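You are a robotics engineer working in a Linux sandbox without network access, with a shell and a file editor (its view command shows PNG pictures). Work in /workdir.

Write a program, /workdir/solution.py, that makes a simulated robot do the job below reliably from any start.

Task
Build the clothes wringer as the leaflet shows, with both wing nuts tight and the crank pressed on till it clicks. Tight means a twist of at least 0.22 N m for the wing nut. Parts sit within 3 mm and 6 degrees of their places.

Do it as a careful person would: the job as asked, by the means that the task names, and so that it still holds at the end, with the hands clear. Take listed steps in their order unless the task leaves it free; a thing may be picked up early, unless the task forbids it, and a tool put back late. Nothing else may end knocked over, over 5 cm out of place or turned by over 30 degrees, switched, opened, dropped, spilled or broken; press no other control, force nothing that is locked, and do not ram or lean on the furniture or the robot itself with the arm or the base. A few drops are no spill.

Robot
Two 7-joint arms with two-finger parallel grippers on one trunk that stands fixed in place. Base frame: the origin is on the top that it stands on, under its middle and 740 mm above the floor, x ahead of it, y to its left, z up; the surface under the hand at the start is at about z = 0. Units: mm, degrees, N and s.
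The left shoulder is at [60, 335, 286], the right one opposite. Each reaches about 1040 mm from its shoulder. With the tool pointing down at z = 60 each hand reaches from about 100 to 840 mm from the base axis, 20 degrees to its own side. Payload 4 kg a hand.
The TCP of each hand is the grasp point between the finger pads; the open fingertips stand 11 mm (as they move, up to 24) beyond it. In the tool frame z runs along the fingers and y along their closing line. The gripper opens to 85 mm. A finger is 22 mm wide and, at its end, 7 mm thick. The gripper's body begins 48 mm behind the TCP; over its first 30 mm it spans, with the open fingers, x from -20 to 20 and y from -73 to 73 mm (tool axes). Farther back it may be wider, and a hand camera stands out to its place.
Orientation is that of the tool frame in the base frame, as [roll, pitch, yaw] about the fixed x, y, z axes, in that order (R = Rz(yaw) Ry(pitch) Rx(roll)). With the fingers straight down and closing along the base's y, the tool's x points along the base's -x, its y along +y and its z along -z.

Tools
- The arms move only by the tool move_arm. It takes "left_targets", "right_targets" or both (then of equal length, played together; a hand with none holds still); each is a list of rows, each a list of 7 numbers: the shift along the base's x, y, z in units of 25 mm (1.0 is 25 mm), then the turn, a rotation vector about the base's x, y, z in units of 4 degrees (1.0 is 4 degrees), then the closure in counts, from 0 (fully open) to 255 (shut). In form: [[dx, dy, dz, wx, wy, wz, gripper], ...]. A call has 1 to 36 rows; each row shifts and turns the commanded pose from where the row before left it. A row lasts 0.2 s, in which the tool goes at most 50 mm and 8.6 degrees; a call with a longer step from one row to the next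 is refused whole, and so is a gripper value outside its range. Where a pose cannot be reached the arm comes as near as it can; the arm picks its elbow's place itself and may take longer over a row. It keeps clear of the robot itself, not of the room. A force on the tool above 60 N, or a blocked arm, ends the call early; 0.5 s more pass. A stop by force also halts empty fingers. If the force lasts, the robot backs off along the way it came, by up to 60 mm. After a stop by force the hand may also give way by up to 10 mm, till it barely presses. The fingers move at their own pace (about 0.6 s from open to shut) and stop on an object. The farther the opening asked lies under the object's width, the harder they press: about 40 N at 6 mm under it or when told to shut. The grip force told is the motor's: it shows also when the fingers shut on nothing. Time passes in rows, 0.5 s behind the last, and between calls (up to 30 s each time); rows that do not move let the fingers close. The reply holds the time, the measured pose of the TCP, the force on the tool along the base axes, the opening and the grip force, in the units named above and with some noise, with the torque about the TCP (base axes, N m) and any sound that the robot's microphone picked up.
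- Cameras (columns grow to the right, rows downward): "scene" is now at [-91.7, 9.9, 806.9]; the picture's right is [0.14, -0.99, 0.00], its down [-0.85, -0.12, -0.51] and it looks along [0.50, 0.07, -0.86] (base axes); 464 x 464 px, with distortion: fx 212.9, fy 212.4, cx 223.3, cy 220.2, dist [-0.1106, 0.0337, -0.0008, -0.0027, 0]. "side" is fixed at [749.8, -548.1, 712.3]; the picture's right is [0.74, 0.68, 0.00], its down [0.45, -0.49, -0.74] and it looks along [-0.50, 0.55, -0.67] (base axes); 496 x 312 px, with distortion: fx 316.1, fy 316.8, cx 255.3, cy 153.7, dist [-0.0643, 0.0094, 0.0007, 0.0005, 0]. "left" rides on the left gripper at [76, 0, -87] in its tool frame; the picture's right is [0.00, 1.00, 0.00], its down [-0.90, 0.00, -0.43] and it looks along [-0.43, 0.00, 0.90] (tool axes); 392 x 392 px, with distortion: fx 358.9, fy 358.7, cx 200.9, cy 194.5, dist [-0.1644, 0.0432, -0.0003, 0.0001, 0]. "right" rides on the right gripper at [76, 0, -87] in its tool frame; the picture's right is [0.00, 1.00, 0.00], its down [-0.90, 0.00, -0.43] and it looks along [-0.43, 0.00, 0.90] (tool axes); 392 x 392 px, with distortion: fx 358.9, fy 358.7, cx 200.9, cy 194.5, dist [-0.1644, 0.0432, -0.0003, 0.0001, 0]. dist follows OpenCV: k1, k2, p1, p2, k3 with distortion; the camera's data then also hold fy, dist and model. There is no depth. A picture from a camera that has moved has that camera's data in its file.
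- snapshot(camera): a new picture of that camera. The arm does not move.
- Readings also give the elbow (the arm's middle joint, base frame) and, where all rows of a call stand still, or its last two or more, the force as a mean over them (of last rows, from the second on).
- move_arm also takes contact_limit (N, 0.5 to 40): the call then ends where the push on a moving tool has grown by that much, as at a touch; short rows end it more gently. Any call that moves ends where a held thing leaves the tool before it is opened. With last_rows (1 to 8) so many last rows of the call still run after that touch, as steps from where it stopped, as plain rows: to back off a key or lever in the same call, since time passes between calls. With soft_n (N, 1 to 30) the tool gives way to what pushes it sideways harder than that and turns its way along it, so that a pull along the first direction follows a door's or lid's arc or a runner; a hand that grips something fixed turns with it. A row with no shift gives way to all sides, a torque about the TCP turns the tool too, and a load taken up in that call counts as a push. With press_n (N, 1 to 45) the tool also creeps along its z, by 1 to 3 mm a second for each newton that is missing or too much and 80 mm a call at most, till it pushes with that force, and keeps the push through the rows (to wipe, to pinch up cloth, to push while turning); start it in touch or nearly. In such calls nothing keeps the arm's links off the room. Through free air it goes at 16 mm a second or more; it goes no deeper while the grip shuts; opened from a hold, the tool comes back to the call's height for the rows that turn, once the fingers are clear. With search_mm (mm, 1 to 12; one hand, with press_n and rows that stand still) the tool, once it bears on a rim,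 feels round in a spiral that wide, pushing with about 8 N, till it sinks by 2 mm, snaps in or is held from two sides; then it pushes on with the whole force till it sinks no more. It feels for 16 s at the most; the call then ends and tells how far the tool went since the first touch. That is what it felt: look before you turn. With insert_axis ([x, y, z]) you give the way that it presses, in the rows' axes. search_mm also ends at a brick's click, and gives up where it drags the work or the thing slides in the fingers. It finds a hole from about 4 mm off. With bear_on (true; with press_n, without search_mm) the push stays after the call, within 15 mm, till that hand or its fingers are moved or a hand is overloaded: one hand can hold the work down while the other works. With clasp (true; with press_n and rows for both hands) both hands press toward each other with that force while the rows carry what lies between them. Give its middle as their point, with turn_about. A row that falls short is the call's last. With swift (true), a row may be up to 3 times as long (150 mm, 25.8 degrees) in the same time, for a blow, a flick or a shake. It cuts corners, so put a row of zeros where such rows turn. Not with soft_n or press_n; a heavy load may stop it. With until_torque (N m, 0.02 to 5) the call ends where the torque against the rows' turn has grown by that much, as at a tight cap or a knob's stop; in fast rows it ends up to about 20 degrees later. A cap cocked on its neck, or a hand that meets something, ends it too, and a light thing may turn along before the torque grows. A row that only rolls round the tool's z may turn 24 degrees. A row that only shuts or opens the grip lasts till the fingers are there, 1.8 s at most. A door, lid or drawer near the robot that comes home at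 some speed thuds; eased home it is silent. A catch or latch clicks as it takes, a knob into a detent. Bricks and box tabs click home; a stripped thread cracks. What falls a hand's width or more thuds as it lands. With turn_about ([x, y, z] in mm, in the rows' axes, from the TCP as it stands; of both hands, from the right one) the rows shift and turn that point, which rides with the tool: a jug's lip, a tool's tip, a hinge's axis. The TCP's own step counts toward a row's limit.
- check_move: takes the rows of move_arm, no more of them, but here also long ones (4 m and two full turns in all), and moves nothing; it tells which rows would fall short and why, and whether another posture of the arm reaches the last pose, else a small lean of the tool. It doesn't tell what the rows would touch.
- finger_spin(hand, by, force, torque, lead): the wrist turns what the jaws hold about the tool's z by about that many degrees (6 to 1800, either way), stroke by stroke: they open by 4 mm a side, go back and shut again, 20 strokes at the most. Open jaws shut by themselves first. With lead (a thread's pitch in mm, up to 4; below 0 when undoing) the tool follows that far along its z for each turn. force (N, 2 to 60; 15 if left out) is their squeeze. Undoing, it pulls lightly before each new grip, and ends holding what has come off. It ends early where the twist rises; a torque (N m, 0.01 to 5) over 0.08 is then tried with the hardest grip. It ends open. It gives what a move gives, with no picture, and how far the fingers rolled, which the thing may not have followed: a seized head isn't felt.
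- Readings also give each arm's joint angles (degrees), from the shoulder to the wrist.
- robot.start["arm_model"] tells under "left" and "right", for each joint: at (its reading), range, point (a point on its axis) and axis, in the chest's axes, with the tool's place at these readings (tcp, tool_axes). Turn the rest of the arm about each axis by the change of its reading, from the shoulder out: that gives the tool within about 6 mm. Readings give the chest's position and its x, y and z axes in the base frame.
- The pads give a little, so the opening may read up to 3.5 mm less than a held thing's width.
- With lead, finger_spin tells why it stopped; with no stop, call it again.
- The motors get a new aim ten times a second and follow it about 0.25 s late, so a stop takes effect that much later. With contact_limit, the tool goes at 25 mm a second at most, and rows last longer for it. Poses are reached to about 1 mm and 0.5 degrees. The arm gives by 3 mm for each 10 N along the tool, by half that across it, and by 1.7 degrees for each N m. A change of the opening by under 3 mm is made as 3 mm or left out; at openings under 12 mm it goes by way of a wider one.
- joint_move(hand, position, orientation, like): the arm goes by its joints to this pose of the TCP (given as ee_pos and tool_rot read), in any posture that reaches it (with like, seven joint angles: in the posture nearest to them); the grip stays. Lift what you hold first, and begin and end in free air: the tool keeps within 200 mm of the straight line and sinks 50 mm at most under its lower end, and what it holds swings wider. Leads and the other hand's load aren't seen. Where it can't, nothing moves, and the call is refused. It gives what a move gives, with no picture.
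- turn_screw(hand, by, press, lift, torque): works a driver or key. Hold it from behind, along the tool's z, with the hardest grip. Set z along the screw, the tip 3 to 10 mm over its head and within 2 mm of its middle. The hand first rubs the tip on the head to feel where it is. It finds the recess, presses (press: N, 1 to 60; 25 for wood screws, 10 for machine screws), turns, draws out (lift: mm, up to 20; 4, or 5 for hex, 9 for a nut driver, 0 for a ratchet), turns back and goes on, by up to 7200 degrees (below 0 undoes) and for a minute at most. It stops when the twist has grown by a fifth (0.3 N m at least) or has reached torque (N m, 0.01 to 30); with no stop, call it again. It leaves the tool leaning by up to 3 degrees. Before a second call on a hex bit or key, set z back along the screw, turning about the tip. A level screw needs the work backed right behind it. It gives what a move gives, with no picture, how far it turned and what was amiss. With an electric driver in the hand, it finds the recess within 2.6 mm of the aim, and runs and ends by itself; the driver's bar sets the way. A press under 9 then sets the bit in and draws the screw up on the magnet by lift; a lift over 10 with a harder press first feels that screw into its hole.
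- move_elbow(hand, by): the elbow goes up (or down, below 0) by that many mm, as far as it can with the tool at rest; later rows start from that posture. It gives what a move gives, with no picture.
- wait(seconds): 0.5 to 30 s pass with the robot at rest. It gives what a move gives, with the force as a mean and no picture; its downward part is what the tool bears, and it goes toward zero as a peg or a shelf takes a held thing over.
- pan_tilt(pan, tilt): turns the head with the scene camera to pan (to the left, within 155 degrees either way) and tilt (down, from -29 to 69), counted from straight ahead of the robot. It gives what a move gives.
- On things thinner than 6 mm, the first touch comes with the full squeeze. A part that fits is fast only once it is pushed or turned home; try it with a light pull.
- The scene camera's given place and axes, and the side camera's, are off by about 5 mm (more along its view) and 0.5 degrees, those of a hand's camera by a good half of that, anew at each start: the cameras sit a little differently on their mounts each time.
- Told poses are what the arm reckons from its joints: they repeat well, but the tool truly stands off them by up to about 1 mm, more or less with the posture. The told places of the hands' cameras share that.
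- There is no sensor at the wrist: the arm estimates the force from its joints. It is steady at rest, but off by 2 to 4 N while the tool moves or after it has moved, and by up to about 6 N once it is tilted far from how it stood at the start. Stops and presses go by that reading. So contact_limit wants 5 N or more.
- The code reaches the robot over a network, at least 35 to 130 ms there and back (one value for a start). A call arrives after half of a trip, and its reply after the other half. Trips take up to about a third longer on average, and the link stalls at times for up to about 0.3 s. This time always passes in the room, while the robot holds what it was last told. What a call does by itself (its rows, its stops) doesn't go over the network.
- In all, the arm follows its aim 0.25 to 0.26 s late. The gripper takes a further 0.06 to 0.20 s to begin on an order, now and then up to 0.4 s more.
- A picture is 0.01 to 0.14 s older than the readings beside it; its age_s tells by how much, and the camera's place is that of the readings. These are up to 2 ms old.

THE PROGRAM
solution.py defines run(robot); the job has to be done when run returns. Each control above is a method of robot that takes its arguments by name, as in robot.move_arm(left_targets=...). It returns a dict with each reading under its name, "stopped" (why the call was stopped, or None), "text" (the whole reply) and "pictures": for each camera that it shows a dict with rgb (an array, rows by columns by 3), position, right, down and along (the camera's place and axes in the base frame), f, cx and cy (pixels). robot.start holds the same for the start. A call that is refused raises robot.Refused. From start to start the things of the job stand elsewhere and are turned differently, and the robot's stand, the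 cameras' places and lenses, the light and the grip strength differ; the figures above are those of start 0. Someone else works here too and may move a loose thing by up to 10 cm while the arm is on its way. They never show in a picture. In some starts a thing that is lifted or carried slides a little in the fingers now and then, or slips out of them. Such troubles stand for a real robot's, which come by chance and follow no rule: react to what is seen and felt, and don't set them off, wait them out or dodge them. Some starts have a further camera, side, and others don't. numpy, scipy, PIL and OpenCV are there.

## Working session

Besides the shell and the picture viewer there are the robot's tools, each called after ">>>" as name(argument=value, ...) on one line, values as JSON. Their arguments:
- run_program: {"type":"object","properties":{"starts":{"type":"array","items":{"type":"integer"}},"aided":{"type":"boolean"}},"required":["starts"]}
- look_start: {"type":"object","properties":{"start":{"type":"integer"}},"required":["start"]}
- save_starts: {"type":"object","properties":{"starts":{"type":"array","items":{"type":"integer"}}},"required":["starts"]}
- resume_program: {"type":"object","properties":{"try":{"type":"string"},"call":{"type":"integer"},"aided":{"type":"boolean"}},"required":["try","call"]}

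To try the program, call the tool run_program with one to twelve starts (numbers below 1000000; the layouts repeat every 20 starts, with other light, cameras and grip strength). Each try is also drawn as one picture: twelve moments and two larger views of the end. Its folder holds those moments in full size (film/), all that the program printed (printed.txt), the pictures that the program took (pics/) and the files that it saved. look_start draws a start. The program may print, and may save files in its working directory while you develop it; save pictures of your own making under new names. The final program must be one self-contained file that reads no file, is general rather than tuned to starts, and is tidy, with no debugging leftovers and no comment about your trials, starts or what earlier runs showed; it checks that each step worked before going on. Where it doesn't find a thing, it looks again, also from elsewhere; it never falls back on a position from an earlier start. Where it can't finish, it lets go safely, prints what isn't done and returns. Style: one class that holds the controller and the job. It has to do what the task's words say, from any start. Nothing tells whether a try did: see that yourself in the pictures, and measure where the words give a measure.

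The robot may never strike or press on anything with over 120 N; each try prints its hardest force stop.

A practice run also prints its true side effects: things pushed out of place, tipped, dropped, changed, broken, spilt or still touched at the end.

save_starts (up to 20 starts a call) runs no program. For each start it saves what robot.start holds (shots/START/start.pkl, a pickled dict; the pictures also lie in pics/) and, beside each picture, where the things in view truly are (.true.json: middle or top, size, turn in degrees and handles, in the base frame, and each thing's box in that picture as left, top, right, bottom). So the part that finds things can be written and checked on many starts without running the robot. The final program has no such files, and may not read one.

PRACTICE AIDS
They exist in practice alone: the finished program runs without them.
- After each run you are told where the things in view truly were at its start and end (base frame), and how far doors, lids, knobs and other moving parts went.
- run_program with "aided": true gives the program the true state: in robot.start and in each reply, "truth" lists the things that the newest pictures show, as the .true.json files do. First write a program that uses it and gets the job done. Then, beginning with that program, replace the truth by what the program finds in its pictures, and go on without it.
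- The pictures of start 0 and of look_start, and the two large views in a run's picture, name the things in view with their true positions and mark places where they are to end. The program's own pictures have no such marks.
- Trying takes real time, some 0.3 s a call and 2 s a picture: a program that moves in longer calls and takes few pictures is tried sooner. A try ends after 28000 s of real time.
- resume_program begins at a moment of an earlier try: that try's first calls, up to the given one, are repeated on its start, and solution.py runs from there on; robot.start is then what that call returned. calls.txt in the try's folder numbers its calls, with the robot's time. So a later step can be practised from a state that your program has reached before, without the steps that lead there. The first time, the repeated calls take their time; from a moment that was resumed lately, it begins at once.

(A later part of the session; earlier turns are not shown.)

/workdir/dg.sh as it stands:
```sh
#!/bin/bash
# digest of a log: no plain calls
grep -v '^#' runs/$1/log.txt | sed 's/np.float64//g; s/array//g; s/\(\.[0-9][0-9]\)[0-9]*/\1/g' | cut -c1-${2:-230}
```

>>> run_program(starts=[20,24,45,66,30,32,36,38], aided=true)

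```text
start 20: the program ran to its end; ended at 1786 s after 976 calls; force stops 0; side effects: none; picture: runs/027_start20/film.png
truly, at the start (base frame, mm): wringer frame middle [385.0, 101.0, 101.0], turned -4.0 degrees; drip pan middle [280.0, 293.0, 15.0], turned 0.0 degrees; bearing block middle [187.0, -205.0, 15.0], turned -90.0 degrees; pressure block middle [311.0, -205.0, 18.0], turned -90.0 degrees; bearing block middle [249.0, -205.0, 15.0], turned -90.0 degrees; pressure block middle [358.0, -180.0, 18.0], turned 85.0 degrees; crank roller middle [280.0, 441.0, 24.0], turned -90.0 degrees; top roller middle [265.0, 371.0, 24.0], turned -90.0 degrees; leaf spring middle [280.0, -269.0, 13.0], turned 0.0 degrees; top bar middle [280.0, -351.0, 12.0], turned 0.0 degrees; wing nut middle [177.0, 160.0, 16.0], turned 0.0 degrees; wing nut middle [177.0, 88.0, 16.0], turned 0.0 degrees; wringer crank middle [178.0, -9.0, 17.0], turned 0.0 degrees; wringer leaflet middle [535.0, -220.0, 133.0], turned -90.0 degrees; wringer tray middle [280.0, -285.0, 7.0], turned -90.0 degrees; roller tray middle [280.0, 365.0, 7.0], turned -90.0 degrees
truly, at the end (base frame, mm): wringer frame middle [385.0, 101.0, 101.0], turned -4.0 degrees; drip pan middle [385.0, 100.0, 26.0], turned 176.0 degrees; bearing block middle [481.0, 95.0, 56.0], turned -4.0 degrees; pressure block middle [290.0, 108.0, 132.0], turned 176.0 degrees; bearing block middle [290.0, 108.0, 56.0], turned 176.0 degrees; pressure block middle [480.0, 95.0, 132.0], turned 176.0 degrees; crank roller middle [403.0, 100.0, 73.0], turned -94.0 degrees; top roller middle [385.0, 102.0, 112.0], turned -94.0 degrees; leaf spring middle [385.0, 100.0, 154.0], turned 176.0 degrees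; top bar middle [385.0, 101.0, 174.0], turned 176.0 degrees; wing nut middle [289.0, 90.0, 193.0], turned -46.0 degrees; wing nut middle [481.0, 113.0, 193.0], turned 17.0 degrees; wringer crank middle [172.0, -12.0, 17.0], turned 1.0 degrees; roller tray middle [280.0, 365.0, 7.0], turned -90.0 degrees; wringer tray middle [280.0, -285.0, 7.0], turned -90.0 degrees
crank: the arm did not get there
crank: the arm did not get there
crank: the arm did not get there
crank: it is not to be seen
crank: the arm did not get there
crank: the arm did not get there
Not done: crank

start 24: the program ran to its end; ended at 1420 s after 774 calls; force stops 0; side effects: none; picture: runs/027_start24/film.png
truly, at the start (base frame, mm): wringer frame middle [343.0, -82.0, 101.0], turned -96.0 degrees; drip pan middle [280.0, 193.0, 15.0], turned 0.0 degrees; bearing block middle [187.0, -305.0, 15.0], turned -90.0 degrees; pressure block middle [299.0, -320.0, 18.0], turned 2.0 degrees; bearing block middle [249.0, -305.0, 15.0], turned -90.0 degrees; pressure block middle [352.0, -318.0, 18.0], turned -114.0 degrees; crank roller middle [280.0, 341.0, 24.0], turned -90.0 degrees; top roller middle [265.0, 271.0, 24.0], turned -90.0 degrees; leaf spring middle [280.0, -369.0, 13.0], turned 0.0 degrees; top bar middle [280.0, -451.0, 12.0], turned 0.0 degrees; wing nut middle [203.0, 44.0, 16.0], turned -2.0 degrees; wing nut middle [222.0, -27.0, 13.0], turned 126.0 degrees; wringer crank middle [197.0, -125.0, 17.0], turned -3.0 degrees; wringer leaflet middle [545.0, -289.0, 133.0], turned -90.0 degrees; wringer tray middle [280.0, -385.0, 7.0], turned -90.0 degrees
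truly, at the end (base frame, mm): wringer frame middle [343.0, -82.0, 101.0], turned -96.0 degrees; drip pan middle [343.0, -83.0, 26.0], turned 84.0 degrees; bearing block middle [333.0, -177.0, 56.0], turned -96.0 degrees; pressure block middle [332.0, -177.0, 132.0], turned 83.0 degrees; bearing block middle [353.0, 13.0, 56.0], turned -96.0 degrees; pressure block middle [354.0, 12.0, 132.0], turned -97.0 degrees; crank roller middle [345.0, -64.0, 73.0], turned -6.0 degrees; top roller middle [342.0, -83.0, 112.0], turned -6.0 degrees; leaf spring middle [344.0, -82.0, 154.0], turned 84.0 degrees; top bar middle [344.0, -82.0, 174.0], turned 84.0 degrees; wing nut middle [336.0, 15.0, 193.0], turned 24.0 degrees; wing nut middle [226.0, -46.0, 13.0], turned 98.0 degrees; wringer crank middle [194.0, -121.0, 17.0], turned -2.0 degrees; wringer tray middle [280.0, -385.0, 7.0], turned -90.0 degrees; wringer leaflet middle [545.0, -289.0, 133.0], turned -90.0 degrees; roller tray middle [280.0, 265.0, 7.0], turned -90.0 degrees
wing nut: the fingers missed it
wing nut: no hand can get at it
wing nut: no hand can get at it
wing nut: no hand can get at it
wing nut: no hand can get at it
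wing nut: no hand can get at it
Not done: wing nut, crank

start 45: the program ran to its end; ended at 982 s after 562 calls; force stops 0; side effects: wr pressure0 on the floor; picture: runs/027_start45/film.png
truly, at the start (base frame, mm): wringer frame middle [349.0, 118.0, 101.0], turned -92.0 degrees; drip pan middle [280.0, 343.0, 15.0], turned 0.0 degrees; bearing block middle [187.0, -155.0, 15.0], turned -90.0 degrees; pressure block middle [294.0, -150.0, 18.0], turned 51.0 degrees; bearing block middle [249.0, -155.0, 15.0], turned -90.0 degrees; pressure block middle [346.0, -172.0, 18.0], turned -55.0 degrees; crank roller middle [280.0, 491.0, 24.0], turned -90.0 degrees; top roller middle [265.0, 421.0, 24.0], turned -90.0 degrees; leaf spring middle [280.0, -219.0, 13.0], turned 0.0 degrees; top bar middle [280.0, -301.0, 12.0], turned 0.0 degrees; wing nut middle [186.0, 200.0, 16.0], turned 2.0 degrees; wing nut middle [200.0, 141.0, 13.0], turned -74.0 degrees; wringer crank middle [193.0, 31.0, 17.0], turned 2.0 degrees; wringer leaflet middle [545.0, -155.0, 133.0], turned -90.0 degrees; wringer tray middle [280.0, -235.0, 7.0], turned -90.0 degrees; roller tray middle [280.0, 415.0, 7.0], turned -90.0 degrees
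truly, at the end (base frame, mm): wringer frame middle [349.0, 118.0, 101.0], turned -92.0 degrees; drip pan middle [349.0, 117.0, 26.0], turned 88.0 degrees; bearing block middle [352.0, 213.0, 56.0], turned 85.0 degrees; pressure block middle [679.0, -20.0, -727.0], turned -67.0 degrees; bearing block middle [346.0, 22.0, 56.0], turned -91.0 degrees; pressure block middle [352.0, 212.0, 132.0], turned 88.0 degrees; crank roller middle [349.0, 135.0, 73.0], turned -2.0 degrees; top roller middle [350.0, 117.0, 112.0], turned 178.0 degrees; leaf spring middle [280.0, -219.0, 13.0], turned 0.0 degrees; top bar middle [280.0, -301.0, 12.0], turned 0.0 degrees; wing nut middle [186.0, 200.0, 16.0], turned 2.0 degrees; wing nut middle [200.0, 141.0, 13.0], turned -74.0 degrees; wringer crank middle [193.0, 31.0, 17.0], turned 2.0 degrees; roller tray middle [280.0, 415.0, 7.0], turned -90.0 degrees
pressure block: it slipped out of the fingers
pressure block: it is not to be seen
pressure block: it is not to be seen
pressure block: it is not to be seen
pressure block: it is not to be seen
pressure block: it is not to be seen
pressure block: it is not to be seen
Not done: pressure block, leaf spring, top bar, wing nut, wing nut, crank

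start 66: the program ran to its end; ended at 1621 s after 853 calls; force stops 0; side effects: none; picture: runs/027_start66/film.png
truly, at the start (base frame, mm): wringer frame middle [327.0, 52.0, 101.0], turned -85.0 degrees; drip pan middle [280.0, 293.0, 15.0], turned 0.0 degrees; bearing block middle [187.0, -205.0, 15.0], turned -90.0 degrees; pressure block middle [311.0, -205.0, 18.0], turned -90.0 degrees; bearing block middle [249.0, -205.0, 15.0], turned -90.0 degrees; pressure block middle [391.0, -182.0, 18.0], turned 16.0 degrees; crank roller middle [280.0, 441.0, 24.0], turned -90.0 degrees; top roller middle [265.0, 371.0, 24.0], turned -90.0 degrees; leaf spring middle [280.0, -269.0, 13.0], turned 0.0 degrees; top bar middle [280.0, -351.0, 12.0], turned 0.0 degrees; wing nut middle [177.0, 160.0, 16.0], turned 0.0 degrees; wing nut middle [195.0, 50.0, 13.0], turned 174.0 degrees; wringer crank middle [178.0, -9.0, 17.0], turned 0.0 degrees; wringer leaflet middle [538.0, -219.0, 133.0], turned -92.0 degrees; roller tray middle [280.0, 365.0, 7.0], turned -90.0 degrees; crank tray middle [177.0, 60.0, 8.0], turned -90.0 degrees
truly, at the end (base frame, mm): wringer frame middle [327.0, 52.0, 101.0], turned -85.0 degrees; drip pan middle [327.0, 52.0, 26.0], turned 95.0 degrees; bearing block middle [320.0, 146.0, 56.0], turned 94.0 degrees; pressure block middle [334.0, -43.0, 132.0], turned -85.0 degrees; bearing block middle [335.0, -43.0, 56.0], turned -86.0 degrees; pressure block middle [319.0, 147.0, 132.0], turned -85.0 degrees; crank roller middle [325.0, 69.0, 73.0], turned 5.0 degrees; top roller middle [328.0, 51.0, 112.0], turned -175.0 degrees; leaf spring middle [326.0, 52.0, 154.0], turned 94.0 degrees; top bar middle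 [327.0, 51.0, 174.0], turned 95.0 degrees; wing nut middle [301.0, 145.0, 193.0], turned -61.0 degrees; wing nut middle [315.0, 52.0, 194.0], turned 84.0 degrees; wringer crank middle [178.0, -9.0, 17.0], turned -1.0 degrees; roller tray middle [280.0, 365.0, 7.0], turned -90.0 degrees; wringer tray middle [280.0, -285.0, 7.0], turned -90.0 degrees
wing nut: the fingers missed it
wing nut: the fingers missed it
wing nut: the fingers missed it
wing nut: it is no longer where it was
wing nut: it is not to be seen
wing nut: it is not to be seen
Not done: wing nut, crank

start 30: the program ran to its end; ended at 1424 s after 696 calls; force stops 0; side effects: none; picture: runs/027_start30/film.png
truly, at the start (base frame, mm): wringer frame middle [324.0, -6.0, 101.0], turned -89.0 degrees; drip pan middle [280.0, 193.0, 15.0], turned 0.0 degrees; bearing block middle [190.0, -311.0, 15.0], turned -90.0 degrees; pressure block middle [314.0, -312.0, 18.0], turned -90.0 degrees; bearing block middle [252.0, -311.0, 15.0], turned -90.0 degrees; pressure block middle [390.0, -333.0, 18.0], turned 14.0 degrees; crank roller middle [280.0, 341.0, 24.0], turned -90.0 degrees; top roller middle [265.0, 271.0, 24.0], turned -90.0 degrees; leaf spring middle [282.0, -376.0, 13.0], turned 0.0 degrees; top bar middle [282.0, -458.0, 12.0], turned 0.0 degrees; wing nut middle [181.0, 47.0, 16.0], turned 1.0 degrees; wing nut middle [147.0, -32.0, 13.0], turned 178.0 degrees; wringer crank middle [185.0, -122.0, 17.0], turned 1.0 degrees; wringer leaflet middle [535.0, -320.0, 133.0], turned -90.0 degrees; wringer tray middle [282.0, -392.0, 7.0], turned -90.0 degrees
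truly, at the end (base frame, mm): wringer frame middle [324.0, -6.0, 101.0], turned -89.0 degrees; drip pan middle [324.0, -8.0, 26.0], turned 91.0 degrees; bearing block middle [326.0, -102.0, 56.0], turned 91.0 degrees; pressure block middle [326.0, -102.0, 132.0], turned -89.0 degrees; bearing block middle [323.0, 88.0, 56.0], turned -89.0 degrees; pressure block middle [323.0, 88.0, 132.0], turned 91.0 degrees; crank roller middle [323.0, 9.0, 73.0], turned -179.0 degrees; top roller middle [323.0, -9.0, 113.0], turned -179.0 degrees; leaf spring middle [324.0, -8.0, 155.0], turned 91.0 degrees; top bar middle [324.0, -6.0, 174.0], turned 91.0 degrees; wing nut middle [305.0, 88.0, 193.0], turned 3.0 degrees; wing nut middle [343.0, -101.0, 193.0], turned 100.0 degrees; wringer crank middle [322.0, 154.0, 49.0], turned -177.0 degrees; wringer tray middle [282.0, -392.0, 7.0], turned -90.0 degrees; wringer leaflet middle [535.0, -320.0, 133.0], turned -90.0 degrees; roller tray middle [280.0, 265.0, 7.0], turned -90.0 degrees
The wringer is built.

start 32: the program ran to its end; ended at 1537 s after 838 calls; force stops 0; side effects: none; picture: runs/027_start32/film.png
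truly, at the start (base frame, mm): wringer frame middle [424.0, 120.0, 101.0], turned -167.0 degrees; drip pan middle [330.0, 293.0, 15.0], turned 0.0 degrees; bearing block middle [237.0, -205.0, 15.0], turned -90.0 degrees; pressure block middle [361.0, -205.0, 18.0], turned -90.0 degrees; bearing block middle [303.0, -186.0, 15.0], turned -154.0 degrees; pressure block middle [423.0, -205.0, 18.0], turned -90.0 degrees; crank roller middle [330.0, 441.0, 24.0], turned -90.0 degrees; top roller middle [315.0, 371.0, 24.0], turned -90.0 degrees; leaf spring middle [330.0, -269.0, 13.0], turned 0.0 degrees; top bar middle [330.0, -351.0, 12.0], turned 0.0 degrees; wing nut middle [227.0, 160.0, 16.0], turned 0.0 degrees; wing nut middle [203.0, 85.0, 13.0], turned -162.0 degrees; wringer crank middle [228.0, -9.0, 17.0], turned 0.0 degrees; wringer leaflet middle [589.0, -205.0, 133.0], turned -91.0 degrees; wringer tray middle [330.0, -285.0, 7.0], turned -90.0 degrees; crank tray middle [227.0, 60.0, 8.0], turned -90.0 degrees
truly, at the end (base frame, mm): wringer frame middle [424.0, 120.0, 101.0], turned -167.0 degrees; drip pan middle [423.0, 119.0, 26.0], turned -167.0 degrees; bearing block middle [517.0, 142.0, 56.0], turned 13.0 degrees; pressure block middle [516.0, 142.0, 132.0], turned -167.0 degrees; bearing block middle [331.0, 98.0, 56.0], turned -167.0 degrees; pressure block middle [332.0, 98.0, 132.0], turned 13.0 degrees; crank roller middle [406.0, 115.0, 73.0], turned 103.0 degrees; top roller middle [424.0, 121.0, 112.0], turned -77.0 degrees; leaf spring middle [425.0, 119.0, 154.0], turned 13.0 degrees; top bar middle [425.0, 120.0, 174.0], turned -167.0 degrees; wing nut middle [336.0, 81.0, 193.0], turned -53.0 degrees; wing nut middle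 [202.0, 53.0, 13.0], turned -102.0 degrees; wringer crank middle [234.0, -2.0, 17.0], turned 0.0 degrees; roller tray middle [330.0, 365.0, 7.0], turned -90.0 degrees; wringer tray middle [330.0, -285.0, 7.0], turned -90.0 degrees
wing nut: the fingers missed it
wing nut: the fingers missed it
wing nut: the fingers missed it
wing nut: no hand can get at it
wing nut: no hand can get at it
wing nut: no hand can get at it
Not done: wing nut, crank

start 36: the program ran to its end; ended at 1700 s after 958 calls; force stops 0; side effects: none; picture: runs/027_start36/film.png
truly, at the start (base frame, mm): wringer frame middle [361.0, -64.0, 101.0], turned -94.0 degrees; drip pan middle [330.0, 193.0, 15.0], turned 0.0 degrees; bearing block middle [237.0, -305.0, 15.0], turned -90.0 degrees; pressure block middle [361.0, -305.0, 18.0], turned -90.0 degrees; bearing block middle [299.0, -305.0, 15.0], turned -90.0 degrees; pressure block middle [405.0, -320.0, 18.0], turned 51.0 degrees; crank roller middle [330.0, 341.0, 24.0], turned -90.0 degrees; top roller middle [315.0, 271.0, 24.0], turned -90.0 degrees; leaf spring middle [330.0, -369.0, 13.0], turned 0.0 degrees; top bar middle [330.0, -451.0, 12.0], turned 0.0 degrees; wing nut middle [227.0, 60.0, 16.0], turned 0.0 degrees; wing nut middle [165.0, -6.0, 9.0], turned 51.0 degrees; wringer crank middle [228.0, -109.0, 17.0], turned 0.0 degrees; wringer leaflet middle [585.0, -320.0, 133.0], turned -90.0 degrees; wringer tray middle [330.0, -385.0, 7.0], turned -90.0 degrees; crank tray middle [227.0, -40.0, 8.0], turned -90.0 degrees
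truly, at the end (base frame, mm): wringer frame middle [361.0, -64.0, 101.0], turned -94.0 degrees; drip pan middle [361.0, -63.0, 26.0], turned 86.0 degrees; bearing block middle [354.0, -158.0, 56.0], turned 86.0 degrees; pressure block middle [354.0, -158.0, 132.0], turned -94.0 degrees; bearing block middle [368.0, 31.0, 56.0], turned -93.0 degrees; pressure block middle [369.0, 31.0, 132.0], turned 85.0 degrees; crank roller middle [363.0, -46.0, 73.0], turned -5.0 degrees; top roller middle [360.0, -62.0, 112.0], turned -4.0 degrees; leaf spring middle [361.0, -63.0, 154.0], turned 86.0 degrees; top bar middle [360.0, -63.0, 174.0], turned 86.0 degrees; wing nut middle [350.0, 33.0, 193.0], turned 19.0 degrees; wing nut middle [122.0, -32.0, 9.0], turned 24.0 degrees; wringer crank middle [202.0, -120.0, 17.0], turned 9.0 degrees; wringer tray middle [330.0, -385.0, 7.0], turned -90.0 degrees; roller tray middle [330.0, 265.0, 7.0], turned -90.0 degrees; wringer leaflet middle [585.0, -320.0, 133.0], turned -90.0 degrees
wing nut: the fingers missed it
wing nut: the fingers missed it
wing nut: the fingers missed it
wing nut: the fingers missed it
wing nut: the fingers missed it
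wing nut: the fingers missed it
Not done: wing nut, crank

start 38: the program ran to its end; ended at 1919 s after 1008 calls; force stops 0; side effects: none; picture: runs/027_start38/film.png
truly, at the start (base frame, mm): wringer frame middle [378.0, 22.0, 101.0], turned -87.0 degrees; drip pan middle [330.0, 243.0, 15.0], turned 0.0 degrees; bearing block middle [237.0, -255.0, 15.0], turned -90.0 degrees; pressure block middle [361.0, -255.0, 18.0], turned -90.0 degrees; bearing block middle [299.0, -255.0, 15.0], turned -90.0 degrees; pressure block middle [439.0, -241.0, 18.0], turned 70.0 degrees; crank roller middle [330.0, 391.0, 24.0], turned -90.0 degrees; top roller middle [315.0, 321.0, 24.0], turned -90.0 degrees; leaf spring middle [330.0, -319.0, 13.0], turned 0.0 degrees; top bar middle [330.0, -401.0, 12.0], turned 0.0 degrees; wing nut middle [227.0, 110.0, 16.0], turned 0.0 degrees; wing nut middle [210.0, 21.0, 13.0], turned -136.0 degrees; wringer crank middle [228.0, -59.0, 17.0], turned 0.0 degrees; wringer leaflet middle [585.0, -270.0, 133.0], turned -90.0 degrees; wringer tray middle [330.0, -335.0, 7.0], turned -90.0 degrees; roller tray middle [330.0, 315.0, 7.0], turned -90.0 degrees
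truly, at the end (base frame, mm): wringer frame middle [378.0, 22.0, 101.0], turned -87.0 degrees; drip pan middle [378.0, 21.0, 26.0], turned 93.0 degrees; bearing block middle [373.0, 118.0, 56.0], turned 93.0 degrees; pressure block middle [373.0, 117.0, 132.0], turned -88.0 degrees; bearing block middle [383.0, -73.0, 56.0], turned -87.0 degrees; pressure block middle [383.0, -73.0, 132.0], turned 93.0 degrees; crank roller middle [377.0, 40.0, 73.0], turned 3.0 degrees; top roller middle [378.0, 21.0, 112.0], turned -177.0 degrees; leaf spring middle [377.0, 21.0, 154.0], turned 93.0 degrees; top bar middle [377.0, 22.0, 174.0], turned 93.0 degrees; wing nut middle [355.0, 116.0, 193.0], turned 30.0 degrees; wing nut middle [208.0, 10.0, 12.0], turned -135.0 degrees; wringer crank middle [220.0, -65.0, 17.0], turned -3.0 degrees; wringer tray middle [330.0, -335.0, 7.0], turned -90.0 degrees; roller tray middle [330.0, 315.0, 7.0], turned -90.0 degrees
bearing block: it slipped out of the fingers
pressure block: it is no longer where it was
wing nut: the fingers missed it
wing nut: the fingers met something
wing nut: the fingers missed it
wing nut: the fingers missed it
wing nut: the fingers missed it
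wing nut: it is no longer where it was
Not done: wing nut, crank
```

```bash
cd /workdir
for s in 24 66 32 36 38; do echo "=== $s"; ./dg.sh 027_start$s 200 | awk '/KEEP wing nut/{n++} n>=2' | grep -v -E "^(SEATED|missing|found crank|kept)" | head -28; done
```

```text
=== 24
==== KEEP wing nut 497
inspect wing nut [((1.18), ([214.1 , -37.85, 11.92]), 128, ([0., 1., 0.]))]
plan wing nut 1.26 left ((0.53), (0.05), ((0.67), 0), ([0. , 19.42, 19.4 , -58.11, -58.11, -75.73]), (37.73), (13.52))
near [0.34 1.49 0.02] [214.44 -36.35 11.93] [19.43 70.56 -0.71] 0.88 TRUE [224.0, -30.0, 13.0] y126.0 t90 d[-0.1 1.17 -0.05]
near [-0.58 -0.13 1.69] [213.86 -36.48 13.63] [19.73 70.24 -1.05] 0.84 TRUE [224.0, -30.0, 13.0] y126.0 t90 d[-0.88 -0.34 0.52]
near [3.31 -6.2 -0.01] [215.34 -40.18 13.61] [17.83 72.17 -0.16] 0.72 TRUE [225.0, -34.0, 13.0] y124.0 t90 d[-0.45 -0.5 -0.03]
near [2.36 -5.28 0.01] [216.14 -43.13 13.62] [-0.01 88.85 1.15] 0.4 TRUE [227.0, -39.0, 13.0] y121.0 t90 d[-2.04 -0.62 -0.21]
TROUBLE wing nut the fingers missed it
found wing nut [214.01 -48.76 12.08] 101 [0. 1. -0.] 1.19
inspect wing nut [((1.35), ([214.42, -48.33, 11.99]), 98, ([-0., 1., 0.]))]
plan wing nut 4.5 None None
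TROUBLE wing nut no hand can get at it
found wing nut [214.26 -48.54 11.95] 99 [-0. 1. -0.] 1.4
inspect wing nut [((1.35), ([214.44, -47.71, 11.96]), 95, ([0., 1., 0.])), ((0.91), ([223.39, -51.41, 3.01]), -35, ([-0., -0., 1.])), ((0.91), ([223.39, -51.41, 3.01]), 145, ([0., 0., 1.]))]
plan wing nut 4.5 None None
TROUBLE wing nut no hand can get at it
found wing nut [214.92 -51.08 12.1 ] 109 [0. 1. -0.] 1.27
inspect wing nut [((1.3), ([214.35, -47.27, 11.94]), 95, ([-0., 1., 0.]))]
plan wing nut 4.5 None None
TROUBLE wing nut no hand can get at it
found wing nut [213.87 -48.84 12.01] 102 [0. 1. -0.] 1.28
inspect wing nut [((1.31), ([214.31, -47.49, 11.96]), 95, ([0., 1., 0.]))]
plan wing nut 4.5 None None
TROUBLE wing nut no hand can get at it
found wing nut [214.28 -48.98 12.11] 101 [0. 1. -0.] 1.16
inspect wing nut [((1.36), ([214.43, -47.61, 11.97]), 95, ([0., 1., 0.])), ((0.92), ([223.25, -51.09, 3.02]), 145, ([0., 0., 1.])), ((0.91), ([223.25, -51.09, 3.02]), -35, ([-0., -0., 1.]))]
plan wing nut 4.5 None None
TROUBLE wing nut no hand can get at it
=== 66
==== KEEP wing nut 506
inspect wing nut [((1.19), ([191.69, 37.84, 11.89]), 174, ([0., 1., -0.]))]
plan wing nut 1.09 right ((0.63), (0.08), ((0.36), 0), ([0. , 18.95, 24.9 , -46.72, 46.72, 80.93]), (-96.39), (164.54))
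near [-0.06 0.06 0.39] [191.63 37.89 12.29] [-17.81 72.19 -0.12] 0.88 TRUE [193.0, 50.0, 13.0] y174.0 t90 d[-0.29 0.66 0.68]
near [0.24 0.47 0.66] [191.88 38.37 12.95] [-18.95 71.04 -0.61] 0.94 TRUE [193.0, 50.0, 13.0] y174.0 t90 d[0.08 0.08 0.18]
near [-0.43 -0.28 0. ] [194.4 37.72 12.95] [19.26 70.74 0.23] 0.95 TRUE [195.0, 49.0, 13.0] y176.0 t90 d[0.19 -0.01 -0.21]
near [-3. 0.15 0.01] [188.38 38.1 12.96] [-18.95 71.05 -0.28] 0.91 TRUE [189.0, 49.0, 13.0] y176.0 t90 d[0.11 0.08 -0.59]
near [-4.85 -1.77 0.03] [186.5 36.08 12.99] [-9.97 77.36 -7.69] 0.42 TRUE [187.0, 50.0, 12.0] y177.0 t122 d[-0.73 5.57 3.45]
TROUBLE wing nut the fingers missed it
found wing nut [188.45 36.59 12.02] 170 [0. 1. -0.] 1.11
inspect wing nut [((0.97), ([187.6 , 35.92, 11.96]), 170, ([0., 1., -0.]))]
plan wing nut 1.31 right ((0.58), (0.04), ((0.67), 0), ([0. , 19.42, 19.4 , -58.11, 58.11, 75.73]), (-100.11), (164.54))
near [0.23 0.49 0.01] [187.82 36.41 11.98] [-0.39 80.27 -9.72] 0.7 TRUE [189.0, 48.0, 12.0] y169.0 t122 d[1. 6.35 0.8 ]
near [0.33 1.69 5.8 ] [188.15 38.1 17.77] [1.53 58.38 -31.57] 0.86 TRUE [189.0, 48.0, 12.0] y169.0 t122 d[1.07 0.32 -0.04]
TROUBLE wing nut the fingers missed it
found wing nut [188.39 37.18 12.05] 170 [0. 1. -0.] 1.05
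inspect wing nut [((0.95), ([187.26, 35.97, 11.95]), 169, ([0., 1., -0.]))]
plan wing nut 1.59 right ((1.13), (0.08), ((0.36), 0), ([0. , 18.95, 24.9 , -46.72, 46.72, 80.93]), (-101.30), (164.54))
near [-0.37 -0.49 0.21] [186.9 35.48 12.16] [10.45 75.23 -10.33] 0.49 TRUE [189.0, 48.0, 12.0] y169.0 t122 d[1.58 6.18 1.82]
near [1.23 2.57 6.12] [188.13 38.05 18.28] [-2.26 59.04 -30.86] 0.82 TRUE [189.0, 48.0, 12.0] y169.0 t122 d[1.04 -0.01 0.26]
TROUBLE wing nut the fingers missed it
inspect wing nut [((1.06), ([187.51, 35.61, 11.92]), 169, ([0., 1., -0.]))]
plan wing nut 1.74 right ((1.28), (0.08), ((0.36), 0), ([0. , 18.95, 24.9 , -46.72, -46.72, -80.93]), (79.13), (-15.45))
near [-0.31 -0.65 0.02] [187.2 34.95 11.94] [-9.87 80.03 -1.4 ] 0.67 TRUE [189.0, 48.0, 12.0] y169.0 t122 d[-0.37 6.26 3.25]
near [-0.2 0.05 -1.81] [187. 35.01 10.13] [-6.83 82.32 -3.5 ] 0.59 TRUE [189.0, 48.0, 12.0] y169.0 t122 d[-0.43 8.16 2.89]
held [-3.79 1.77 0.55 4.55 4.19 3.67] seen [-3.7 1.77 0.35 4.54 4.43 3.68] 0.5 0.5 TRUE [190.0, 48.0, 12.0] y169.0 t122 d[-1.7 8.09 3.25]
watch 0.1 0.48 0.48 TRUE [325.0, 51.0, 224.0] y81.0 t28 d[-1.27 8.2 1.96]
plan wing nut 0.09 right ((0.05), (0.03), ((0.00), 0), ([0. , 0. , 27.8, 0. , 0. , 90. ]), (164.21), (-135.45))
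=== 32
==== KEEP wing nut 500
inspect wing nut [((1.35), ([207.32, 74.56, 11.87]), -161, ([0., 1., 0.]))]
plan wing nut 1.08 right ((0.62), (0.08), ((0.36), 0), ([0. , 18.95, 24.9 , -46.72, 46.72, 80.93]), (-71.08), (-96.81))
near [-0.13 -0.63 0.29] [207.19 73.93 12.16] [-15.95 74.05 0.06] 0.92 TRUE [203.0, 85.0, 13.0] y-162.0 t90 d[0.32 0.97 0.31]
near [-0.17 0.65 1.07] [207.02 74.58 13.23] [-17.91 72.08 -0.52] 0.97 TRUE [203.0, 85.0, 13.0] y-162.0 t90 d[0.64 -0.04 -0.36]
near [0.83 0.19 0.05] [210.54 75.6 13.28] [2.4 87.57 -0.4 ] 0.95 TRUE [207.0, 86.0, 13.0] y-162.0 t90 d[0.15 -0.29 -0.51]
TROUBLE wing nut the fingers missed it
found wing nut [204.33 70.76 12.04] -153 [0. 1. -0.] 1.11
inspect wing nut [((1.24), ([202.43, 70.23, 11.95]), -151, ([-0., 1., 0.])), ((1.06), ([205.13, 72.59, 11.99]), -141, ([-0., 1., 0.]))]
plan wing nut 0.98 right ((0.52), (0.08), ((0.36), 0), ([0. , 18.95, 24.9 , -46.72, 46.72, 80.93]), (-61.49), (-96.81))
near [0.75 -0.97 0.43] [203.18 69.26 12.39] [-16.75 73.24 -0.54] 0.91 TRUE [197.0, 80.0, 13.0] y-151.0 t90 d[0.03 0.66 0.88]
near [-0.15 0.21 0.35] [203.04 69.47 12.74] [-17.66 72.32 -0.8 ] 0.92 TRUE [197.0, 80.0, 13.0] y-151.0 t90 d[0.1 0.32 0.63]
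near [-2.75 -5.3 0.09] [202.74 65.46 12.82] [-4.27 85.72 0.28] 0.87 TRUE [196.0, 76.0, 13.0] y-146.0 t90 d[-0.27 0.15 1.02]
TROUBLE wing nut the fingers missed it
found wing nut [211.25 64.53 12.04] -112 [-0. 1. -0.] 1.32
inspect wing nut [((1.09), ([209.14, 62. , 11.89]), -120, ([0., 1., 0.]))]
plan wing nut 0.84 right ((0.38), (0.08), ((0.36), 0), ([0. , 18.95, 24.9 , -46.72, 46.72, 80.93]), (-29.79), (-96.81))
near [2.5 0.94 0.27] [211.63 62.94 12.16] [-15.69 74.31 -0.35] 0.84 TRUE [200.0, 68.0, 13.0] y-115.0 t90 d[0.12 0.91 1.17]
near [-0.49 0.44 0.99] [211.14 63.38 13.15] [-18.17 71.83 -0.29] 0.87 TRUE [200.0, 68.0, 13.0] y-115.0 t90 d[0.54 0.03 0.54]
near [-2.82 -6.95 -0.01] [209.54 59.01 13.14] [-18.7 71.3 -0.34] 0.89 TRUE [199.0, 63.0, 13.0] y-113.0 t90 d[0.46 0.01 -0.24]
near [0.32 -8.15 0.03] [211.06 53.54 13.16] [-12.36 77.6 -0.86] 0.65 TRUE [200.0, 58.0, 13.0] y-110.0 t90 d[-0.34 -0.23 0.45]
near [0.11 -3.35 0.05] [211.96 51.97 13.21] [1.03 88.95 0.22] 0.91 TRUE [200.0, 56.0, 13.0] y-108.0 t90 d[-0.12 -0.22 1.12]
TROUBLE wing nut the fingers missed it
found wing nut [211.41 50. 12.01] -100 [-0. 1. 0.] 1.1
inspect wing nut [((1.28), ([212.46, 50.27, 11.76]), -101, ([-0., 1., 0.]))]
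plan wing nut 4.5 None None
TROUBLE wing nut no hand can get at it
found wing nut [212.72 52.11 11.99] -97 [-0. 1. 0.] 1.13
=== 36
==== KEEP wing nut 490
inspect wing nut [((1.09), ([156.99, 1.97, 11.88]), 47, ([-0., 1., 0.]))]
plan wing nut 0.87 right ((0.41), (0.08), ((0.36), 0), ([0. , 18.95, 24.9 , -46.72, -46.72, -80.93]), (-43.46), (135.72))
near [-1.79 -0.49 -0.14] [155.2 1.48 11.74] [17.98 69.57 -9.37] 0.74 TRUE [165.0, -6.0, 9.0] y51.0 t90 d[-0.46 -2.55 1.26]
near [0.51 -0.58 -2.85] [155.7 0.9 8.89] [18.91 71.08 -0.69] 0.81 TRUE [165.0, -6.0, 9.0] y51.0 t90 d[0.49 -0.06 0.07]
near [-4.03 -5.04 -0.01] [153.54 -1.83 8.89] [19.85 70.13 -0.91] 0.8 TRUE [163.0, -9.0, 9.0] y51.0 t90 d[0.4 -0.02 0.36]
near [-2.08 -3.19 -0. ] [153.45 -2.62 8.89] [19.47 70.51 -0.81] 0.83 TRUE [163.0, -10.0, 9.0] y50.0 t90 d[0.5 -0.05 0.56]
near [-2.34 -2.87 -0. ] [153.07 -3.15 8.89] [19.82 70.14 -1.21] 0.84 TRUE [163.0, -10.0, 9.0] y50.0 t90 d[1.11 -0.26 0.52]
TROUBLE wing nut the fingers missed it
found wing nut [150.16 -9.14 11.98] 58 [0. 1. -0.] 1.1
inspect wing nut [((1.03), ([152.91, -4.68, 11.96]), 39, ([-0., 1., 0.]))]
plan wing nut 0.93 left ((0.47), (0.08), ((0.36), 0), ([0. , 18.95, 24.9 , -46.72, 46.72, 80.93]), (129.24), (-164.38))
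near [-0.81 -2.76 -0.3 ] [152.1 -7.44 11.66] [21.06 68.92 -0.85] 0.83 TRUE [159.0, -14.0, 9.0] y47.0 t90 d[-1.14 -2.45 -1.93]
near [-1.74 1.32 -3. ] [150.36 -6.12 8.66] [18.86 71.12 -0.72] 0.86 TRUE [159.0, -14.0, 9.0] y47.0 t90 d[0.23 0.28 0.19]
near [-2.14 -2.66 -0.02] [150.25 -6.61 8.64] [18.37 71.62 -0.36] 0.88 TRUE [159.0, -14.0, 9.0] y47.0 t90 d[0.65 0.16 -0.06]
near [-2.72 -2.69 0.01] [149.49 -7.18 8.65] [18.32 71.68 -0.42] 0.83 TRUE [158.0, -14.0, 9.0] y47.0 t90 d[0.9 0.07 -0.61]
near [-2.32 -2.51 0. ] [149.1 -7.56 8.65] [18.31 71.68 -0.63] 0.83 TRUE [158.0, -15.0, 9.0] y46.0 t90 d[0.89 0.07 0.09]
TROUBLE wing nut the fingers missed it
found wing nut [145.28 -11.5 12.02] 35 [0. 1. -0.] 1.03
inspect wing nut [((1.22), ([143.31, -11.75, 11.93]), 35, ([-0., 1., 0.]))]
plan wing nut 0.95 left ((0.49), (0.08), ((0.36), 0), ([0. , 18.95, 24.9 , -46.72, 46.72, 80.93]), (124.64), (-164.38))
near [1.94 -1.48 -0.6 ] [145.25 -13.23 11.34] [20.26 69.67 -1.59] 0.79 TRUE [151.0, -21.0, 9.0] y34.0 t90 d[-0.43 -2.38 -1.78]
near [-0.95 1.05 -2.12] [144.3 -12.18 9.21] [19.2 70.79 -0.6 ] 0.88 TRUE [151.0, -21.0, 9.0] y34.0 t90 d[0.52 -0.41 -0.44]
near [-3.12 -2. -0.03] [143.68 -12.49 9.18] [19.34 70.66 -0.3 ] 0.91 TRUE [150.0, -21.0, 9.0] y34.0 t90 d[0.4 -0.34 -0.91]
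near [-2.66 -2.12 -0.04] [143.53 -12.91 9.15] [19.1 70.9 -0.3] 0.89 TRUE [150.0, -22.0, 9.0] y33.0 t90 d[0.41 -0.3 -0.35]
near [-2.55 -1.96 -0.04] [143.47 -13.2 9.11] [19.24 70.76 -0.36] 0.88 TRUE [150.0, -22.0, 9.0] y33.0 t90 d[0.61 -0.33 -0.56]
TROUBLE wing nut the fingers missed it
inspect wing nut [((1.25), ([139.83, -14.02, 11.91]), 32, ([0., 1., 0.]))]
=== 38
==== KEEP wing nut 594
inspect wing nut [((1.24), ([215.05, 10.27, 11.84]), -135, ([-0., 1., 0.]))]
plan wing nut 0.86 right ((0.40), (0.08), ((0.36), 0), ([0. , 18.95, 24.9 , -46.72, 46.72, 80.93]), (-45.46), (162.73))
near [0.78 -0.54 0.63] [215.84 9.72 12.47] [-17.13 72.87 0.28] 0.91 TRUE [208.0, 19.0, 13.0] y-136.0 t90 d[-0.92 0.27 0.63]
near [-0.47 0.54 1.15] [215.36 10.26 13.63] [-18.4 71.6 -0.2] 0.93 TRUE [208.0, 19.0, 13.0] y-136.0 t90 d[-0.54 -0.84 -0.09]
near [-2.18 -3.19 -0.01] [215.27 9.07 13.62] [-18.9 71.1 -0.05] 0.92 TRUE [208.0, 18.0, 13.0] y-136.0 t90 d[-0.72 -0.9 -0.02]
near [-2.09 -2.28 -0.03] [215.32 8.84 13.59] [-18.46 71.54 -0.27] 0.94 TRUE [208.0, 18.0, 13.0] y-136.0 t90 d[-0.85 -0.9 0.19]
near [1.93 0.73 0.06] [219.35 11.57 13.65] [10.28 79.7 0.59] 0.87 TRUE [211.0, 21.0, 13.0] y-135.0 t90 d[-0.87 -0.52 1.07]
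TROUBLE wing nut the fingers missed it
found wing nut [219.64 10.09 11.99] -142 [0. 1. 0.] 1.26
inspect wing nut [((1.34), ([221.74, 9.13, 11.95]), -136, ([-0., 1., 0.]))]
plan wing nut 0.97 right ((0.51), (0.08), ((0.36), 0), ([0. , 18.95, 24.9 , -46.72, -46.72, -80.93]), (133.86), (-17.26))
near [0.07 -1.61 0.11] [221.81 7.52 12.06] [13.39 73.81 -8.93] 0.84 TRUE [214.0, 18.0, 13.0] y-136.0 t90 d[-1.32 1.51 1.33]
near [-0.73 1.54 0.79] [221.09 9.05 12.85] [14.6 75.39 -0.35] 0.84 TRUE [214.0, 18.0, 13.0] y-136.0 t90 d[-1.05 0.42 -0.13]
near [-1.4 -4.17 0.01] [218.02 3.31 12.86] [-17.74 72.18 -1.6 ] 0.85 TRUE [211.0, 12.0, 13.0] y-136.0 t90 d[-0.99 -0.18 -0.37]
near [-0.4 -1.49 0. ] [219.62 3.76 12.86] [-9.53 78.71 -6.01] 0.57 TRUE [212.0, 14.0, 12.0] y-136.0 t122 d[-2.42 5.18 2.4 ]
near [-1.07 -0.97 -0.02] [219.64 3.81 12.85] [-3.68 82.26 -6.79] 0.62 TRUE [212.0, 14.0, 12.0] y-136.0 t122 d[-1.86 5.45 2.29]
TROUBLE wing nut the fingers met something
inspect wing nut [((0.95), ([220.07, 4.41, 11.93]), -137, ([-0., 1., -0.]))]
plan wing nut 1.4 right ((0.54), (0.18), ((0.67), 0), ([0. , 19.42, 19.4 , -58.11, 58.11, 75.73]), (-46.58), (162.73))
near [0.55 0.02 0.17] [220.62 4.43 12.1 ] [-0.79 80.52 -9.45] 0.72 TRUE [212.0, 14.0, 12.0] y-136.0 t122 d[-0.54 6.41 2.09]
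near [-1.49 1.34 6.58] [219.13 5.77 18.68] [-1.22 58.49 -31.49] 0.79 TRUE [212.0, 14.0, 12.0] y-136.0 t122 d[-0.58 0.07 1.27]
TROUBLE wing nut the fingers missed it
found wing nut [211.82 13.85 3.11] 44 [-0. 0. 1.] 1.07
inspect wing nut [((0.94), ([220.01, 4.65, 11.9 ]), -137, ([0., 1., -0.]))]
plan wing nut 1.45 right ((0.90), (0.17), ((0.36), 0), ([0. , 18.95, 24.9 , -46.72, 46.72, 80.93]), (-46.62), (162.73))
near [2.27 -1.71 0.38] [222.27 2.95 12.29] [-2.66 62.6 -27.25] 0.64 TRUE [212.0, 14.0, 12.0] y-136.0 t122 d[-0.63 7.59 2.09]
near [-3.33 2.77 6.4 ] [218.95 5.71 18.69] [0.55 58.61 -31.39] 0.8 TRUE [212.0, 14.0, 12.0] y-136.0 t122 d[-0.76 0.04 1.19]
```

```bash
cd /workdir && ls && wc -l src/* && cat mk.sh
```

```text
dev
dg.sh
ex.sh
lg.sh
mk.sh
pics
runs
shots
solution.py
src
src_023
src_025
src_027
src_old
start0
tab.py
   69 src/0_dev.py
  116 src/1_geo.py
  249 src/2_parts.py
  274 src/3_vis.py
  642 src/4_ctl.py
   91 src/exp1.py
   19 src/exp2.py
  109 src/exp3.py
   16 src/exp4.py
   34 src/exp5.py
    6 src/exp6.py
 1625 total
#!/bin/bash
# dev build: mk.sh [resume state file]
cd /workdir/src; (cat 1_geo.py; if [ -n "$1" ]; then echo "RESUME='$1'"; else echo "RESUME=None"; fi; cat 0_dev.py 2_parts.py 3_vis.py 4_ctl.py) > ../solution.py; cd ..; python3 -c "import solution"
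```

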